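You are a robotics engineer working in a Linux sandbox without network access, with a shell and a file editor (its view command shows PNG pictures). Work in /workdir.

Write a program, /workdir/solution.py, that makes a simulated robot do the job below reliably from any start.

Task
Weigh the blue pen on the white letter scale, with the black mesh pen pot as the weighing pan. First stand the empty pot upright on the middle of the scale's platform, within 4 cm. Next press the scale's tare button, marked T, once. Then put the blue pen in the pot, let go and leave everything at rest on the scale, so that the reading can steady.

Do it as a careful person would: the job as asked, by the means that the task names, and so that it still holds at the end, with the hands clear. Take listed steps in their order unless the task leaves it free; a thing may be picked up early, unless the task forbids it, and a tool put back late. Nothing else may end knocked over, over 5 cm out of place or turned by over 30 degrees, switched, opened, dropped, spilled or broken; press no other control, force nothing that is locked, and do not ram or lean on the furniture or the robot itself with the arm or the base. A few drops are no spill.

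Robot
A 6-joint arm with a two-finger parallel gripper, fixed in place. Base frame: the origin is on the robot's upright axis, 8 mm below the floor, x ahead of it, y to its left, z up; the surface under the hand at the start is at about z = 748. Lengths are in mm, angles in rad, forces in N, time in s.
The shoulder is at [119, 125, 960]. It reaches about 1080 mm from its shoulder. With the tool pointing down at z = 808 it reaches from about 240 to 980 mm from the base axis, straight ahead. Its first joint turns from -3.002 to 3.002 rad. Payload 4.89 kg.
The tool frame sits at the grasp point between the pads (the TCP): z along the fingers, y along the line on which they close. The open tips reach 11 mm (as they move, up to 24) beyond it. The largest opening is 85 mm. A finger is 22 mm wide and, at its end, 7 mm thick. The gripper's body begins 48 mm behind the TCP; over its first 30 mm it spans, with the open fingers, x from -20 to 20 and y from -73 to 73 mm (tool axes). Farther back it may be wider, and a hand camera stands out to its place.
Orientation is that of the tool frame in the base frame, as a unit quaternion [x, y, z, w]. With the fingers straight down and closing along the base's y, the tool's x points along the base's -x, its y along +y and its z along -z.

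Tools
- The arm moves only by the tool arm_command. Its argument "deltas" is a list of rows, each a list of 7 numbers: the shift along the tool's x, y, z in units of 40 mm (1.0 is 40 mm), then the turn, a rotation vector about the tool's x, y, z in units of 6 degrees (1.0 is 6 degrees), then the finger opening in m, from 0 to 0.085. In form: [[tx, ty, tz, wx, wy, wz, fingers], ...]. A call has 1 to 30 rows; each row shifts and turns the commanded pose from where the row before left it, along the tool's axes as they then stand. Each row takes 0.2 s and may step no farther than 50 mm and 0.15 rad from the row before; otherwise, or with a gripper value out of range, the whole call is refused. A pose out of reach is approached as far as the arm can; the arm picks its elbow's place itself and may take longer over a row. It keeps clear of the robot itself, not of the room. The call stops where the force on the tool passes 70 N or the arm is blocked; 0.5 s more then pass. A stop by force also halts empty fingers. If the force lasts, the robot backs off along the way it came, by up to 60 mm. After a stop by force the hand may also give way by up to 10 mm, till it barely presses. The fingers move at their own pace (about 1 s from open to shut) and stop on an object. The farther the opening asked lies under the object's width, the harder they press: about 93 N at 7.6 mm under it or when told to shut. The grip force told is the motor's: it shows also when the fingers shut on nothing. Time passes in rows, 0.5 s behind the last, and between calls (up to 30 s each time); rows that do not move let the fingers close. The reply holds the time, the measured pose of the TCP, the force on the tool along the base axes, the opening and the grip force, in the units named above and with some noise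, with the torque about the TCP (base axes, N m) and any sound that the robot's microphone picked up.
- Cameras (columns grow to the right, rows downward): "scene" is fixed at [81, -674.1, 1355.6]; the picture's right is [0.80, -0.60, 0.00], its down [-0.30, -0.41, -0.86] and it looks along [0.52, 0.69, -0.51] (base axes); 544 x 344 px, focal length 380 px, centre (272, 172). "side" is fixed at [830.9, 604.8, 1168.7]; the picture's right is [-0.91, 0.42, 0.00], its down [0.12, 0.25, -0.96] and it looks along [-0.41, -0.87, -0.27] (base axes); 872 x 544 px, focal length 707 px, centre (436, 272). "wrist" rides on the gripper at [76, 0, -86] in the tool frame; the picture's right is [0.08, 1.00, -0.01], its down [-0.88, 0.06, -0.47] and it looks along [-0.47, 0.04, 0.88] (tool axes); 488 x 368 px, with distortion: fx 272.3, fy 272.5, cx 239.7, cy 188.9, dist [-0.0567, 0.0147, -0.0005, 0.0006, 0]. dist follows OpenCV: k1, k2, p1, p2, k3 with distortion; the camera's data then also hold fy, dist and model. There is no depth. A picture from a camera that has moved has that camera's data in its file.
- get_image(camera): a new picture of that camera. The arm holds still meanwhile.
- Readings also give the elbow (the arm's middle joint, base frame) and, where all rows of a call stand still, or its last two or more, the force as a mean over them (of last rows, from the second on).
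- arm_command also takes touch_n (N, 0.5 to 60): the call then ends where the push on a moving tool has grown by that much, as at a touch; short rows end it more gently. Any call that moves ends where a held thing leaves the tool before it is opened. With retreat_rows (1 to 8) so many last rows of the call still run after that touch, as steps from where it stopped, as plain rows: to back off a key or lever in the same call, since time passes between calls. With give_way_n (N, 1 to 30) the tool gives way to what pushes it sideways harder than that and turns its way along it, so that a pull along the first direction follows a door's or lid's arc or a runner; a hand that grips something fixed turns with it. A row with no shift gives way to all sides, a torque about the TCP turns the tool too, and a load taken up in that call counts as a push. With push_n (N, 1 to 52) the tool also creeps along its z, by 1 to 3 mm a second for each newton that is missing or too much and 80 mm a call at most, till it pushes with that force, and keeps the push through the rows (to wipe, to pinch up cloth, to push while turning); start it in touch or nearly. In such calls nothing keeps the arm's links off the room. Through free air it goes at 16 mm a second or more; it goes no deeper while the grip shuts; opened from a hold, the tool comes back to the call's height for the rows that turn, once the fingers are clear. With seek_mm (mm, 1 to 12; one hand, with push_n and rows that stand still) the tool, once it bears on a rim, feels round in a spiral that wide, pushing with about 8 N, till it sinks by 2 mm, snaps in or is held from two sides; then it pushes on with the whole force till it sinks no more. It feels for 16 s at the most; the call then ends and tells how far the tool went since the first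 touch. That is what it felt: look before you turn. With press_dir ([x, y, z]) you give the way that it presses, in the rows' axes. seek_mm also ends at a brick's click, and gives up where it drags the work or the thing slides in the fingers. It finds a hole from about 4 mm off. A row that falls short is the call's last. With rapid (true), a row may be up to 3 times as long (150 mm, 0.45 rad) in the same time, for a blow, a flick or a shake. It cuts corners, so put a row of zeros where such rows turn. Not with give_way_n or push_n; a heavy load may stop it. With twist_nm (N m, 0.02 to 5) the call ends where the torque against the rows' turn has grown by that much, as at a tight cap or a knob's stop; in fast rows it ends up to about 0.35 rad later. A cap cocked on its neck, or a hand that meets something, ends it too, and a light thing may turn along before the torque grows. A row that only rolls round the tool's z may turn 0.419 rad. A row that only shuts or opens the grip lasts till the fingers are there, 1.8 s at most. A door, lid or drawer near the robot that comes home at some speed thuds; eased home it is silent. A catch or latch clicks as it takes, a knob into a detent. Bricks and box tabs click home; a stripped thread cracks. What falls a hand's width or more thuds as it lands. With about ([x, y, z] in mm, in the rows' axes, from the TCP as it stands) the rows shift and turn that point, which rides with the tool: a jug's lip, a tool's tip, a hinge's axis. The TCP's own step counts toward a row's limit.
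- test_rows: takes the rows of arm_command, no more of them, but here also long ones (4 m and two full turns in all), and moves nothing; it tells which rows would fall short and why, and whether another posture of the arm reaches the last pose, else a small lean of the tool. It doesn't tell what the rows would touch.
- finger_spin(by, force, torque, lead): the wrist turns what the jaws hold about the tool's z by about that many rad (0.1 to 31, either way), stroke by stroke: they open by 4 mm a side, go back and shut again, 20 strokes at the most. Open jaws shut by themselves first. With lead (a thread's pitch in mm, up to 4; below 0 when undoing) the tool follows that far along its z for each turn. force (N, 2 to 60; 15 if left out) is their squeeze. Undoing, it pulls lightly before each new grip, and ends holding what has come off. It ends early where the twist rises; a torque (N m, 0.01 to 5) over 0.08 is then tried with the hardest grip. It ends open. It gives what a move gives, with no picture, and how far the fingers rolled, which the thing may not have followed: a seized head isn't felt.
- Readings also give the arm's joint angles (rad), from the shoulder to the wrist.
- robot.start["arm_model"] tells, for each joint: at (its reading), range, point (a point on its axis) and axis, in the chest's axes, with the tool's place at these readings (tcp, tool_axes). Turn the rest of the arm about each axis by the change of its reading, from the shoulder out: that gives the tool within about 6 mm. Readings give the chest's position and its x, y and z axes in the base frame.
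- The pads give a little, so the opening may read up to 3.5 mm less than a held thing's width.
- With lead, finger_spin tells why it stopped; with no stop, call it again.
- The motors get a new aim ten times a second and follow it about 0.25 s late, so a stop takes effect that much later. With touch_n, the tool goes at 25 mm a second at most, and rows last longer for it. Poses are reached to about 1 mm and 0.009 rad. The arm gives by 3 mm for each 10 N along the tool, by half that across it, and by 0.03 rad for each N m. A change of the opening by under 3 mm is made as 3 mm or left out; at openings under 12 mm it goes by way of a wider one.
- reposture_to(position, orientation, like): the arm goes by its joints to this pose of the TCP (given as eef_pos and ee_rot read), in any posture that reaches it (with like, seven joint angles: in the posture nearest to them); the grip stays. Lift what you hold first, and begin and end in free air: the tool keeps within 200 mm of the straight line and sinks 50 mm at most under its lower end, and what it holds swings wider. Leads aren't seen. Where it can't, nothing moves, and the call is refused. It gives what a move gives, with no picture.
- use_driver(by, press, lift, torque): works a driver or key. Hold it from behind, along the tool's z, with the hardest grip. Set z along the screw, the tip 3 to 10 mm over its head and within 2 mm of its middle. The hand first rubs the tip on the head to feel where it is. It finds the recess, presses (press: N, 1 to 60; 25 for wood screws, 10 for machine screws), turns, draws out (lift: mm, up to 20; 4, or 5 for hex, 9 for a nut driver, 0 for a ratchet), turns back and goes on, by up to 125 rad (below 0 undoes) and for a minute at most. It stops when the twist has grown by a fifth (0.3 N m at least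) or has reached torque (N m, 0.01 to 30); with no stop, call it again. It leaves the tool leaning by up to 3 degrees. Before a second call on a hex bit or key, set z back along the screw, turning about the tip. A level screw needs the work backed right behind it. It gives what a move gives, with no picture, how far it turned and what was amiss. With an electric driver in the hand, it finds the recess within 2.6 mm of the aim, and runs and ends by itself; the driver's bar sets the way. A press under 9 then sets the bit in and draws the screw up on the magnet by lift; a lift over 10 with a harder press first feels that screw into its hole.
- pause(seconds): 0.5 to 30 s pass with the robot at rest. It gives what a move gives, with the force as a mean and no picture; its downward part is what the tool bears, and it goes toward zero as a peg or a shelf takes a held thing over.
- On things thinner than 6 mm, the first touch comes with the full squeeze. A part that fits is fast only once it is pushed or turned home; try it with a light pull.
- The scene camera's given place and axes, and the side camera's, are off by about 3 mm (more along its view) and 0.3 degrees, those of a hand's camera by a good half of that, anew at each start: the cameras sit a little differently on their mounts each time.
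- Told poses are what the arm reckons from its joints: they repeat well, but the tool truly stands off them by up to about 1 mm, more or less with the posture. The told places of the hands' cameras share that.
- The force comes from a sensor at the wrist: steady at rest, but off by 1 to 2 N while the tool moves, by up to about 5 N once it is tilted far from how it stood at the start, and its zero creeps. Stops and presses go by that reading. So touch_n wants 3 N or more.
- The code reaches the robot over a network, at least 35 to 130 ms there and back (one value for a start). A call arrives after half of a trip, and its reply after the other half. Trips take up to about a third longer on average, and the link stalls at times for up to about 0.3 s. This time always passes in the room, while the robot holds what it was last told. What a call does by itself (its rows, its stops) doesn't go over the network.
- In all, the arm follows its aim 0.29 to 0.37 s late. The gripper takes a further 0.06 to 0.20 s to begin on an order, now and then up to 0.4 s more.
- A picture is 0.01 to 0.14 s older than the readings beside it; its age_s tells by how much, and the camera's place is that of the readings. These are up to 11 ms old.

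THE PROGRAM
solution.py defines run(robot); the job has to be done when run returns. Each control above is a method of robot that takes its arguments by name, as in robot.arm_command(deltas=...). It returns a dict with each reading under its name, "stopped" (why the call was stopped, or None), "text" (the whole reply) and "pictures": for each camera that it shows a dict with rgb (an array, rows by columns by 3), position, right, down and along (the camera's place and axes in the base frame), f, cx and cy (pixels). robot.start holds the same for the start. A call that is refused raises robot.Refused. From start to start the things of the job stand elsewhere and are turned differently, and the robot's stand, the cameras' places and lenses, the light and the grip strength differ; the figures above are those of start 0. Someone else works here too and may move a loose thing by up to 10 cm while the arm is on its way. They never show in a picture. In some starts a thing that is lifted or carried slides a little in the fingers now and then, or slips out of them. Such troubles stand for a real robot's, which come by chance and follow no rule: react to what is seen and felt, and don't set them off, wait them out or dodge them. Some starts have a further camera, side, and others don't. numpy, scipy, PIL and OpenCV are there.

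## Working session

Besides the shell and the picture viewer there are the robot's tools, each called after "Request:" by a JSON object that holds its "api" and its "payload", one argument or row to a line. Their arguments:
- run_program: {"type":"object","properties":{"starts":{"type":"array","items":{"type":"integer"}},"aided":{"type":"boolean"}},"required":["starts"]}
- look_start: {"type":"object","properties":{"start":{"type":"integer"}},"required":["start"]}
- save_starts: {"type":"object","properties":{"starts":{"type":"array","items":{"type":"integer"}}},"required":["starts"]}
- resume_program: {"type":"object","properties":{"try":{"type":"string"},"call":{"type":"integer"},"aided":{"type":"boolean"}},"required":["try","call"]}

Start 0 reads:
t: 0.0
eef_pos: [556.3, -84.2, 1077.3]
ee_rot: [0.0, 1.0, 0.0, 0.0]
wrist_force: [0.0, 0.0, 0.0]
moment: [0.0, 0.0, 0.0]
finger_gap: 85.3
gripper_force: 0.2
joint angles: [-0.438, -0.003, 0.0, 1.742, 1.74, 1.571, -0.438]
elbow: [61.9, 7.0, 1384.9]
chest position: [0.1, 0.1, 960.1]
chest axes: [[1.0, 0.0005, 0.0], [-0.0005, 1.0, 0.0], [0.0, 0.0, 1.0]]
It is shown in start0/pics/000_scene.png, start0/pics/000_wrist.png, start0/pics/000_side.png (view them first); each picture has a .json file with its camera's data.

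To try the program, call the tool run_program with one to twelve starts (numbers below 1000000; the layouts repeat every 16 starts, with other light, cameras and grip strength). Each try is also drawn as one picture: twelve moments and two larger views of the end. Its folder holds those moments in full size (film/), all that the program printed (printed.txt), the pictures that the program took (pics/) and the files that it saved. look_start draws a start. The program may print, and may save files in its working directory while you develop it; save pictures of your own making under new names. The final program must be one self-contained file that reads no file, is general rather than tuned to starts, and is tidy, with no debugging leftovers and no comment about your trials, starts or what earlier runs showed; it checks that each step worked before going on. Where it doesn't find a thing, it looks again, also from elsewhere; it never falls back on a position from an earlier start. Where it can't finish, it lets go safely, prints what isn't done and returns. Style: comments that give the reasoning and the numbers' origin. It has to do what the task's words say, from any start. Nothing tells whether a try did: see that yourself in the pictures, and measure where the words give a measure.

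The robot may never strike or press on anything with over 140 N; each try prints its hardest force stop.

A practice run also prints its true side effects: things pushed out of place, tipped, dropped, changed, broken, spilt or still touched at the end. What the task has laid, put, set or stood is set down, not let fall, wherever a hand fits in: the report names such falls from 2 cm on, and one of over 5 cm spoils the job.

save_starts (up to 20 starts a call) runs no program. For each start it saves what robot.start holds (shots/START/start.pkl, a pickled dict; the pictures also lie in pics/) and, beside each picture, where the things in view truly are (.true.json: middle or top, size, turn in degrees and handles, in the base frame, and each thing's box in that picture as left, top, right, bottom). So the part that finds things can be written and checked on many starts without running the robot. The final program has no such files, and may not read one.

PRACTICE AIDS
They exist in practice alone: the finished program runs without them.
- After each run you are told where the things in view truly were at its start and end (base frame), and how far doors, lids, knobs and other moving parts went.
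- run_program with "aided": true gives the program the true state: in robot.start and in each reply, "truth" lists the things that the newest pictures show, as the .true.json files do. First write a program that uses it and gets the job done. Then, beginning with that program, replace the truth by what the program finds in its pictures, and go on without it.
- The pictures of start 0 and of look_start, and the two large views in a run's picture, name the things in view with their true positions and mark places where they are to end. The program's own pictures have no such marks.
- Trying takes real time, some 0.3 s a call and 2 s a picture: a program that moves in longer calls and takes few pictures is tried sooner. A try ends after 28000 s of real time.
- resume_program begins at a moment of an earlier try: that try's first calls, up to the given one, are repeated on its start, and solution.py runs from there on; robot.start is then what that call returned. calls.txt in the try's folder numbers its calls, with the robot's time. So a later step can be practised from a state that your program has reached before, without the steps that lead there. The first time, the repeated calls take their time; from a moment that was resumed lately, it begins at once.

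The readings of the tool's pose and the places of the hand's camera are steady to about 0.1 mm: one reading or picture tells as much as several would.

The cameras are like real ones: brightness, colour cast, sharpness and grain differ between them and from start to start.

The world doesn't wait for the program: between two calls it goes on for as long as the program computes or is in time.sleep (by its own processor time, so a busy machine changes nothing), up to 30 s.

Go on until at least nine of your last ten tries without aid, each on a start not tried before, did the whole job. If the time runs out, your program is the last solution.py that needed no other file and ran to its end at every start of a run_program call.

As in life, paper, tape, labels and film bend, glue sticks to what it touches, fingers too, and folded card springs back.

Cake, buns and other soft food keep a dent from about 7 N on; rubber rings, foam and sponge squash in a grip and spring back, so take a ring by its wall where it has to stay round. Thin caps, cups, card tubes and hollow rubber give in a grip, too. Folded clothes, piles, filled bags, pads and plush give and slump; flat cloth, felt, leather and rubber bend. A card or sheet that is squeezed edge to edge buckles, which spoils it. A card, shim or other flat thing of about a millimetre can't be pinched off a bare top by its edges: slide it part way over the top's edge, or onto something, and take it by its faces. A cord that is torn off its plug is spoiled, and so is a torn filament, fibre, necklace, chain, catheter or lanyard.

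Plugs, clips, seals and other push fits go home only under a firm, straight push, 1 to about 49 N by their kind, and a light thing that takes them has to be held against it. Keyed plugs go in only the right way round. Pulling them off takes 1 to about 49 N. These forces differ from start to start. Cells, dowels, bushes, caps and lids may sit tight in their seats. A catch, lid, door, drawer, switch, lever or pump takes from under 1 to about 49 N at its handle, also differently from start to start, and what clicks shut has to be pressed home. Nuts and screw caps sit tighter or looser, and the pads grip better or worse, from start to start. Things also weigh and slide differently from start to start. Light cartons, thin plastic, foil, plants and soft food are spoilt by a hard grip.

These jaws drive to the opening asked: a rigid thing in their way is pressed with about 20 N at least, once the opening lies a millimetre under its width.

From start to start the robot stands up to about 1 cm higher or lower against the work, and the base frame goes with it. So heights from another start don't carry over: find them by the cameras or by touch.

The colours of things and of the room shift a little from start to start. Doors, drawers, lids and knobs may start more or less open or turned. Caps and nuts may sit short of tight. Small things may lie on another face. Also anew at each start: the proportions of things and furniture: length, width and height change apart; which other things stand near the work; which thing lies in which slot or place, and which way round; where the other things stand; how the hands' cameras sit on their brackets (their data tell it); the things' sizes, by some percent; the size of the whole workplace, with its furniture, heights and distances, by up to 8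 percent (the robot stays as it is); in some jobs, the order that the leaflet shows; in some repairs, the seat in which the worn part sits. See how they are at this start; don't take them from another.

```bash
cd /workdir; ls -laR . | head -50; cat start0/pics/*.json
```

```text
.:
total 16
drwxr-xr-x  4 agent agent 4096 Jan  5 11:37 .
drwxr-xr-x 22 root  root  4096 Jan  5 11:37 ..
drwxr-xr-x  2 agent agent 4096 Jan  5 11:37 pics
drwxr-xr-x  3 agent agent 4096 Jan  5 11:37 start0

./pics:
total 8
drwxr-xr-x 2 agent agent 4096 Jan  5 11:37 .
drwxr-xr-x 4 agent agent 4096 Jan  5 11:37 ..

./start0:
total 12
drwxr-xr-x 3 agent agent 4096 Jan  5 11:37 .
drwxr-xr-x 4 agent agent 4096 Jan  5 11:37 ..
drwxr-xr-x 2 agent agent 4096 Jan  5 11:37 pics

./start0/pics:
total 1024
drwxr-xr-x 2 agent agent   4096 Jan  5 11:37 .
drwxr-xr-x 3 agent agent   4096 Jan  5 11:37 ..
-rw-r--r-- 1 agent agent    196 Jan  1  1970 000_scene.json
-rw-r--r-- 1 agent agent 284652 Jan  1  1970 000_scene.png
-rw-r--r-- 1 agent agent    196 Jan  1  1970 000_side.json
-rw-r--r-- 1 agent agent 537388 Jan  1  1970 000_side.png
-rw-r--r-- 1 agent agent    275 Jan  1  1970 000_wrist.json
-rw-r--r-- 1 agent agent 199713 Jan  1  1970 000_wrist.png
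{"position": [81.0, -674.1, 1355.6], "right": [0.8005, -0.5993, 0.0], "down": [-0.3041, -0.4063, -0.8616], "along": [0.5164, 0.6898, -0.5075], "f": 380.4, "cx": 272.0, "cy": 172.0, "age_s": 0.141}{"position": [830.9, 604.8, 1168.7], "right": [-0.9059, 0.4235, 0.0], "down": [0.1162, 0.2485, -0.9616], "along": [-0.4072, -0.8712, -0.2743], "f": 707.4, "cx": 436.0, "cy": 272.0, "age_s": 0.132}{"position": [478.9, -85.6, 1164.3], "right": [-0.0781, 0.9969, 0.0091], "down": [0.8802, 0.0647, 0.4702], "along": [0.4681, 0.0447, -0.8825], "f": 272.3, "cx": 239.7, "cy": 188.9, "fy": 272.5, "dist": [-0.0567, 0.0147, -0.0005, 0.0006, 0], "model": "radial", "age_s": 0.137}
```

View /workdir/start0/pics/000_scene.png

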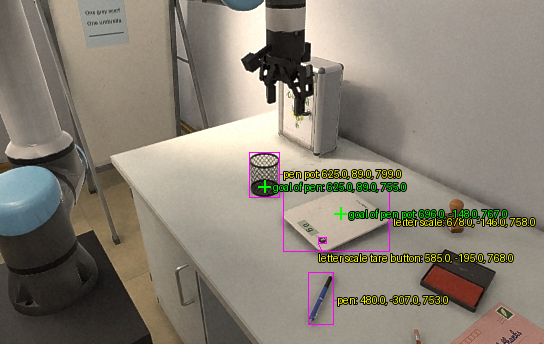

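View /workdir/start0/pics/000_wrist.png

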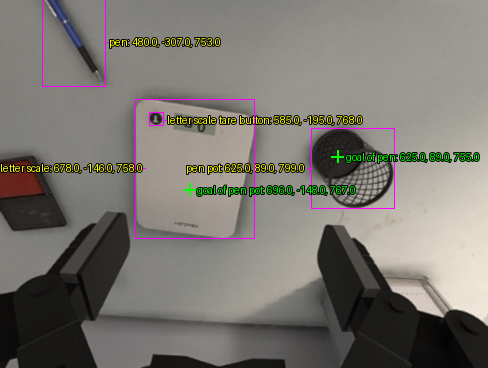

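View /workdir/start0/pics/000_side.png

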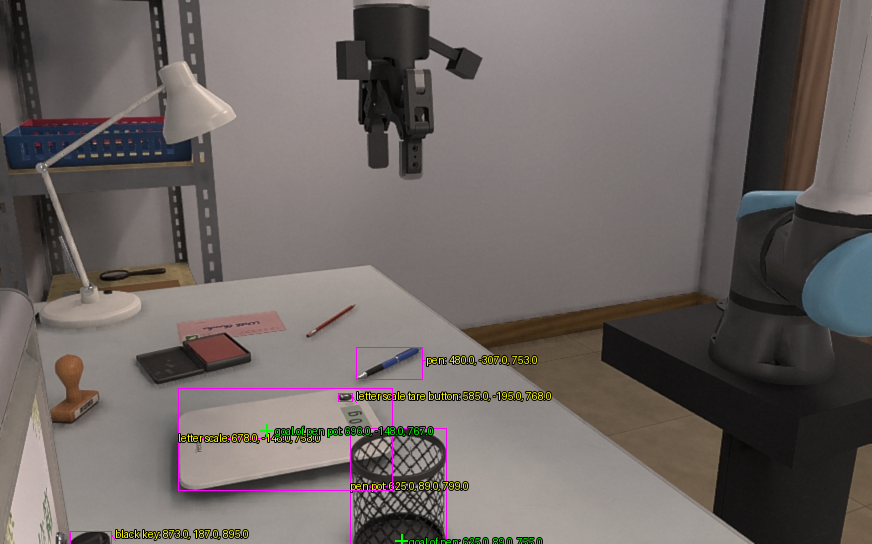

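Request:
{"api": "save_starts", "payload": {
  "starts": [0,1,2,3,4,5,6,7,8,9,10,11,12,13,14,15,16,17,18,19]
}}

```text
shots/0: start.pkl, pics/000_scene.true.json, pics/000_wrist.true.json, pics/000_side.true.json
shots/1: start.pkl, pics/000_scene.true.json, pics/000_wrist.true.json, pics/000_side.true.json
shots/2: start.pkl, pics/000_scene.true.json, pics/000_wrist.true.json, pics/000_side.true.json
shots/3: start.pkl, pics/000_scene.true.json, pics/000_wrist.true.json, pics/000_side.true.json
shots/4: start.pkl, pics/000_scene.true.json, pics/000_wrist.true.json, pics/000_side.true.json
shots/5: start.pkl, pics/000_scene.true.json, pics/000_wrist.true.json, pics/000_side.true.json
shots/6: start.pkl, pics/000_scene.true.json, pics/000_wrist.true.json, pics/000_side.true.json
shots/7: start.pkl, pics/000_scene.true.json, pics/000_wrist.true.json, pics/000_side.true.json
shots/8: start.pkl, pics/000_scene.true.json, pics/000_wrist.true.json, pics/000_side.true.json
shots/9: start.pkl, pics/000_scene.true.json, pics/000_wrist.true.json, pics/000_side.true.json
shots/10: start.pkl, pics/000_scene.true.json, pics/000_wrist.true.json, pics/000_side.true.json
shots/11: start.pkl, pics/000_scene.true.json, pics/000_wrist.true.json, pics/000_side.true.json
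shots/12: start.pkl, pics/000_scene.true.json, pics/000_wrist.true.json, pics/000_side.true.json
shots/13: start.pkl, pics/000_scene.true.json, pics/000_wrist.true.json, pics/000_side.true.json
shots/14: start.pkl, pics/000_scene.true.json, pics/000_wrist.true.json, pics/000_side.true.json
shots/15: start.pkl, pics/000_scene.true.json, pics/000_wrist.true.json, pics/000_side.true.json
shots/16: start.pkl, pics/000_scene.true.json, pics/000_wrist.true.json, pics/000_side.true.json
shots/17: start.pkl, pics/000_scene.true.json, pics/000_wrist.true.json, pics/000_side.true.json
shots/18: start.pkl, pics/000_scene.true.json, pics/000_wrist.true.json, pics/000_side.true.json
shots/19: start.pkl, pics/000_scene.true.json, pics/000_wrist.true.json, pics/000_side.true.json
```

```bash
cd /workdir; ls -R shots/0; cat shots/0/pics/*.true.json; python3 -c "
import pickle
s=pickle.load(open('shots/0/start.pkl','rb'))
for k,v in s.items():
    if k=='pictures':
        for c,p in v.items(): print(c,{a:(b if a!='rgb' else b.shape) for a,b in p.items()})
    else: print(k,v)
"; nproc; python3 -V; python3 -c "import cv2,scipy,numpy;print(cv2.__version__,scipy.__version__,numpy.__version__)"; pip list 2>/dev/null
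```

```text
shots/0:
pics
start.pkl

shots/0/pics:
000_scene.json
000_scene.png
000_scene.true.json
000_side.json
000_side.png
000_side.true.json
000_wrist.json
000_wrist.png
000_wrist.true.json
{"time_s": 0.0, "things": [{"name": "pen pot", "centre": [625.0, 89.0, 799.0], "size": [82.0, 82.0, 101.0], "yaw": -83.0, "tilt": 0, "foot_top_z": [748.0, 849.0], "box": [249, 152, 279, 197]}, {"name": "letter scale pan", "top": [696.0, -148.0, 767.0], "size": [150.0, 144.0], "yaw": -95.0}, {"name": "letter scale tare button", "centre": [585.0, -195.0, 768.0], "handles": [[585.0, -195.0, 769.0]], "moves": "slides", "axis": [0.0, 0.0, -1.0], "now": -0.0, "shut_open": [0.0, 2.0], "box": [318, 237, 326, 243]}, {"name": "pen", "centre": [480.0, -307.0, 753.0], "size": [146.0, 13.0, 10.0], "yaw": 27.0, "tilt": 0, "foot_top_z": [748.0, 759.0], "box": [308, 272, 333, 324]}, {"name": "letter scale", "centre": [678.0, -146.0, 758.0], "size": [175.0, 226.0, 19.0], "yaw": -95.0, "tilt": 0, "foot_top_z": [748.0, 767.0], "box": [283, 189, 389, 251]}, {"name": "black key", "centre": [873.0, 187.0, 895.0], "size": [41.0, 24.0, 6.0], "yaw": -1.0, "tilt": 2, "foot_top_z": [891.0, 899.0]}]}{"time_s": 0.0, "things": [{"name": "pen pot", "centre": [625.0, 89.0, 799.0], "size": [82.0, 82.0, 101.0], "yaw": -83.0, "tilt": 0, "foot_top_z": [748.0, 849.0], "box": [350, 428, 446, 544]}, {"name": "letter scale pan", "top": [696.0, -148.0, 767.0], "size": [150.0, 144.0], "yaw": -95.0}, {"name": "letter scale tare button", "centre": [585.0, -195.0, 768.0], "handles": [[585.0, -195.0, 769.0]], "moves": "slides", "axis": [0.0, 0.0, -1.0], "now": -0.0, "shut_open": [0.0, 2.0], "box": [338, 393, 352, 401]}, {"name": "pen", "centre": [480.0, -307.0, 753.0], "size": [146.0, 13.0, 10.0], "yaw": 27.0, "tilt": 0, "foot_top_z":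 [748.0, 759.0], "box": [356, 347, 422, 379]}, {"name": "letter scale", "centre": [678.0, -146.0, 758.0], "size": [175.0, 226.0, 19.0], "yaw": -95.0, "tilt": 0, "foot_top_z": [748.0, 767.0], "box": [178, 388, 392, 490]}, {"name": "black key", "centre": [873.0, 187.0, 895.0], "size": [41.0, 24.0, 6.0], "yaw": -1.0, "tilt": 2, "foot_top_z": [891.0, 899.0], "box": [70, 531, 111, 544]}]}{"time_s": 0.0, "things": [{"name": "pen pot", "centre": [625.0, 89.0, 799.0], "size": [82.0, 82.0, 101.0], "yaw": -83.0, "tilt": 0, "foot_top_z": [748.0, 849.0], "box": [311, 128, 394, 208]}, {"name": "letter scale pan", "top": [696.0, -148.0, 767.0], "size": [150.0, 144.0], "yaw": -95.0}, {"name": "letter scale tare button", "centre": [585.0, -195.0, 768.0], "handles": [[585.0, -195.0, 769.0]], "moves": "slides", "axis": [0.0, 0.0, -1.0], "now": -0.0, "shut_open": [0.0, 2.0], "box": [149, 112, 163, 125]}, {"name": "pen", "centre": [480.0, -307.0, 753.0], "size": [146.0, 13.0, 10.0], "yaw": 27.0, "tilt": 0, "foot_top_z": [748.0, 759.0], "box": [42, -4, 105, 86]}, {"name": "letter scale", "centre": [678.0, -146.0, 758.0], "size": [175.0, 226.0, 19.0], "yaw": -95.0, "tilt": 0, "foot_top_z": [748.0, 767.0], "box": [135, 99, 254, 238]}, {"name": "black key", "centre": [873.0, 187.0, 895.0], "size": [41.0, 24.0, 6.0], "yaw": -1.0, "tilt": 2, "foot_top_z": [891.0, 899.0]}]}stopped None
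text t: 0.0
eef_pos: [556.3, -84.2, 1077.3]
ee_rot: [0.0, 1.0, 0.0, 0.0]
wrist_force: [0.0, 0.0, 0.0]
moment: [0.0, 0.0, 0.0]
finger_gap: 85.3
gripper_force: 0.2
joint angles: [-0.438, -0.003, 0.0, 1.742, 1.74, 1.571, -0.438]
elbow: [61.9, 7.0, 1384.9]
chest position: [0.1, 0.1, 960.1]
chest axes: [[1.0, 0.0005, 0.0], [-0.0005, 1.0, 0.0], [0.0, 0.0, 1.0]]
t 0.0
eef_pos [556.3, -84.2, 1077.3]
ee_rot [0.0, 1.0, 0.0, 0.0]
wrist_force [0.0, 0.0, 0.0]
moment [0.0, 0.0, 0.0]
finger_gap 85.3
gripper_force 0.2
joint angles [-0.438, -0.003, 0.0, 1.742, 1.74, 1.571, -0.438]
elbow [61.9, 7.0, 1384.9]
chest position [0.1, 0.1, 960.1]
chest axes [[1.0, 0.0005, 0.0], [-0.0005, 1.0, 0.0], [0.0, 0.0, 1.0]]
scene {'position': array([  81. , -674.1, 1355.6]), 'right': array([ 0.8005, -0.5993,  0.    ]), 'down': array([-0.3041, -0.4063, -0.8616]), 'along': array([ 0.5164,  0.6898, -0.5075]), 'f': 380.4, 'cx': 272.0, 'cy': 172.0, 'age_s': 0.141, 'rgb': (344, 544, 3)}
wrist {'position': array([ 478.9,  -85.6, 1164.3]), 'right': array([-0.0781,  0.9969,  0.0091]), 'down': array([0.8802, 0.0647, 0.4702]), 'along': array([ 0.4681,  0.0447, -0.8825]), 'f': 272.3, 'cx': 239.7, 'cy': 188.9, 'fy': 272.5, 'dist': array([-0.0567,  0.0147, -0.0005,  0.0006,  0.    ]), 'model': 'radial', 'age_s': 0.137, 'rgb': (368, 488, 3)}
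side {'position': array([ 830.9,  604.8, 1168.7]), 'right': array([-0.9059,  0.4235,  0.    ]), 'down': array([ 0.1162,  0.2485, -0.9616]), 'along': array([-0.4072, -0.8712, -0.2743]), 'f': 707.4, 'cx': 436.0, 'cy': 272.0, 'age_s': 0.132, 'rgb': (544, 872, 3)}
arm_model {'at': [-0.43843, -0.00332, 0.0, 1.74236, 1.7394, 1.57062, -0.43878], 'range': [[-2.96706, 2.96706], [-1.65806, 1.95477], [0.0, 0.0], [0.03491, 2.86234], [-1.15192, 4.76475], [-2.96706, 2.96706], [-3.05433, 3.05433]], 'point': [[60.0, 0.0, 0.0], [118.6, 124.9, 0.0], [118.6, 124.9, 0.0], [61.7, 6.9, 425.0], [411.6, -157.1, 359.4], [465.5, -42.1, 359.4], [556.1, -84.6, 259.4]], 'axis': [[0.0, 0.0, 1.0], [0.4245, 0.9054, 0.0], [0.0, 0.0, 0.0], [0.4245, 0.9054, 0.0], [-0.4245, -0.9054, 0.0], [-0.9054, 0.4245, -0.0003], [0.0003, 0.0, -1.0]], 'slides': [False, False, False, False, False, False, False], 'tcp': [556.2, -84.6, 117.3], 'tool_axes': [[-1.0, -0.0003, -0.0003], [-0.0003, 1.0, 0.0], [0.0003, 0.0, -1.0]]}
2
Python 3.13.15
4.12.0 1.16.1 2.3.5
```

```bash
cd /workdir; cat > mont.py <<'E'
import pickle,cv2,numpy as np,sys
def mont(ims,cols,name,scale=1):
    ims=[cv2.resize(i,None,fx=scale,fy=scale,interpolation=cv2.INTER_CUBIC if scale>1 else cv2.INTER_AREA) if scale!=1 else i for i in ims]
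    h=max(i.shape[0] for i in ims);w=max(i.shape[1] for i in ims)
    rows=(len(ims)+cols-1)//cols
    M=np.zeros((rows*h,cols*w,3),np.uint8)
    for k,i in enumerate(ims):
        if i.ndim==2: i=np.dstack([i]*3)
        M[k//cols*h:k//cols*h+i.shape[0],k%cols*w:k%cols*w+i.shape[1]]=i
    cv2.imwrite(name,M[...,::-1])
if __name__=='__main__':
  for cam in ['scene','wrist','side']:
    ims=[]
    for n in range(16):
        s=pickle.load(open(f'shots/{n}/start.pkl','rb'))
        if cam not in s['pictures']: continue
        i=s['pictures'][cam]['rgb'].copy()
        cv2.putText(i,str(n),(5,25),0,0.8,(255,255,0),2)
        ims.append(i)
        if cam=='wrist': print(n,s['eef_pos'],s['ee_rot'],list(s['pictures']),s['pictures']['scene']['position'],i.shape)
    mont(ims,4,f'/tmp/m_{cam}.png',0.55 if cam=='side' else 1)
E
python3 mont.py
```

```text
0 [556.3, -84.2, 1077.3] [0.0, 1.0, 0.0, 0.0] ['scene', 'wrist', 'side'] [  81.  -674.1 1355.6] (368, 488, 3)
1 [408.1, -183.6, 1057.8] [0.0, 1.0, -0.001, -0.001] ['scene', 'wrist', 'side'] [ 785.4 -483.7 1455.4] (368, 488, 3)
2 [455.3, 118.4, 1131.6] [-0.001, 1.0, 0.0, 0.0] ['scene', 'wrist', 'side'] [  11.6 -457.3 1536.6] (368, 488, 3)
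3 [514.1, -258.6, 1036.1] [0.0, 1.0, 0.0, 0.0] ['scene', 'wrist', 'side'] [ 836.5  437.6 1357.6] (368, 488, 3)
4 [407.3, -183.8, 1049.6] [-0.001, 1.0, -0.001, -0.001] ['scene', 'wrist', 'side'] [ 631.8  460.1 1418.6] (368, 488, 3)
5 [558.7, -40.5, 1164.0] [0.0, 1.0, 0.0, 0.0] ['scene', 'wrist', 'side'] [ 884.4 -623.3 1676. ] (368, 488, 3)
6 [458.9, 199.4, 1111.9] [0.0, 1.0, 0.0, 0.0] ['scene', 'wrist', 'side'] [  67.2 -649.3 1823.5] (368, 488, 3)
7 [528.4, 188.1, 1057.1] [0.0, 1.0, 0.0, 0.001] ['scene', 'wrist', 'side'] [ 149.3 -401.7 1542. ] (368, 488, 3)
8 [512.7, 224.7, 1021.6] [0.0, 1.0, 0.0, 0.0] ['scene', 'wrist', 'side'] [ 891.3 -476.2 1567.3] (368, 488, 3)
9 [491.2, -243.1, 1012.6] [0.0, 1.0, 0.0, 0.0] ['scene', 'wrist', 'side'] [ 447.8  304.8 1527.3] (368, 488, 3)
10 [469.6, 212.4, 1155.8] [0.0, 1.0, 0.0, 0.001] ['scene', 'wrist', 'side'] [  80.5 -568.4 1560.9] (368, 488, 3)
11 [479.1, -122.6, 996.0] [0.0, 1.0, 0.0, 0.0] ['scene', 'wrist', 'side'] [ 616.9 -827.9 1319.7] (368, 488, 3)
12 [482.5, -265.5, 1073.9] [-0.001, 1.0, -0.001, 0.002] ['scene', 'wrist', 'side'] [ 771.1 -695.8 1323.5] (368, 488, 3)
13 [509.6, -315.0, 1050.2] [0.0, 1.0, 0.0, 0.0] ['scene', 'wrist', 'side'] [ 820.7  196.  1478.3] (368, 488, 3)
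14 [334.5, -405.5, 1087.3] [0.0, 1.0, 0.0, 0.0] ['scene', 'wrist', 'side'] [ 768.   353.2 1534.9] (368, 488, 3)
15 [466.7, -79.9, 981.2] [0.0, 1.0, 0.0, 0.0] ['scene', 'wrist', 'side'] [ 902.8 -723.5 1349.1] (368, 488, 3)
```

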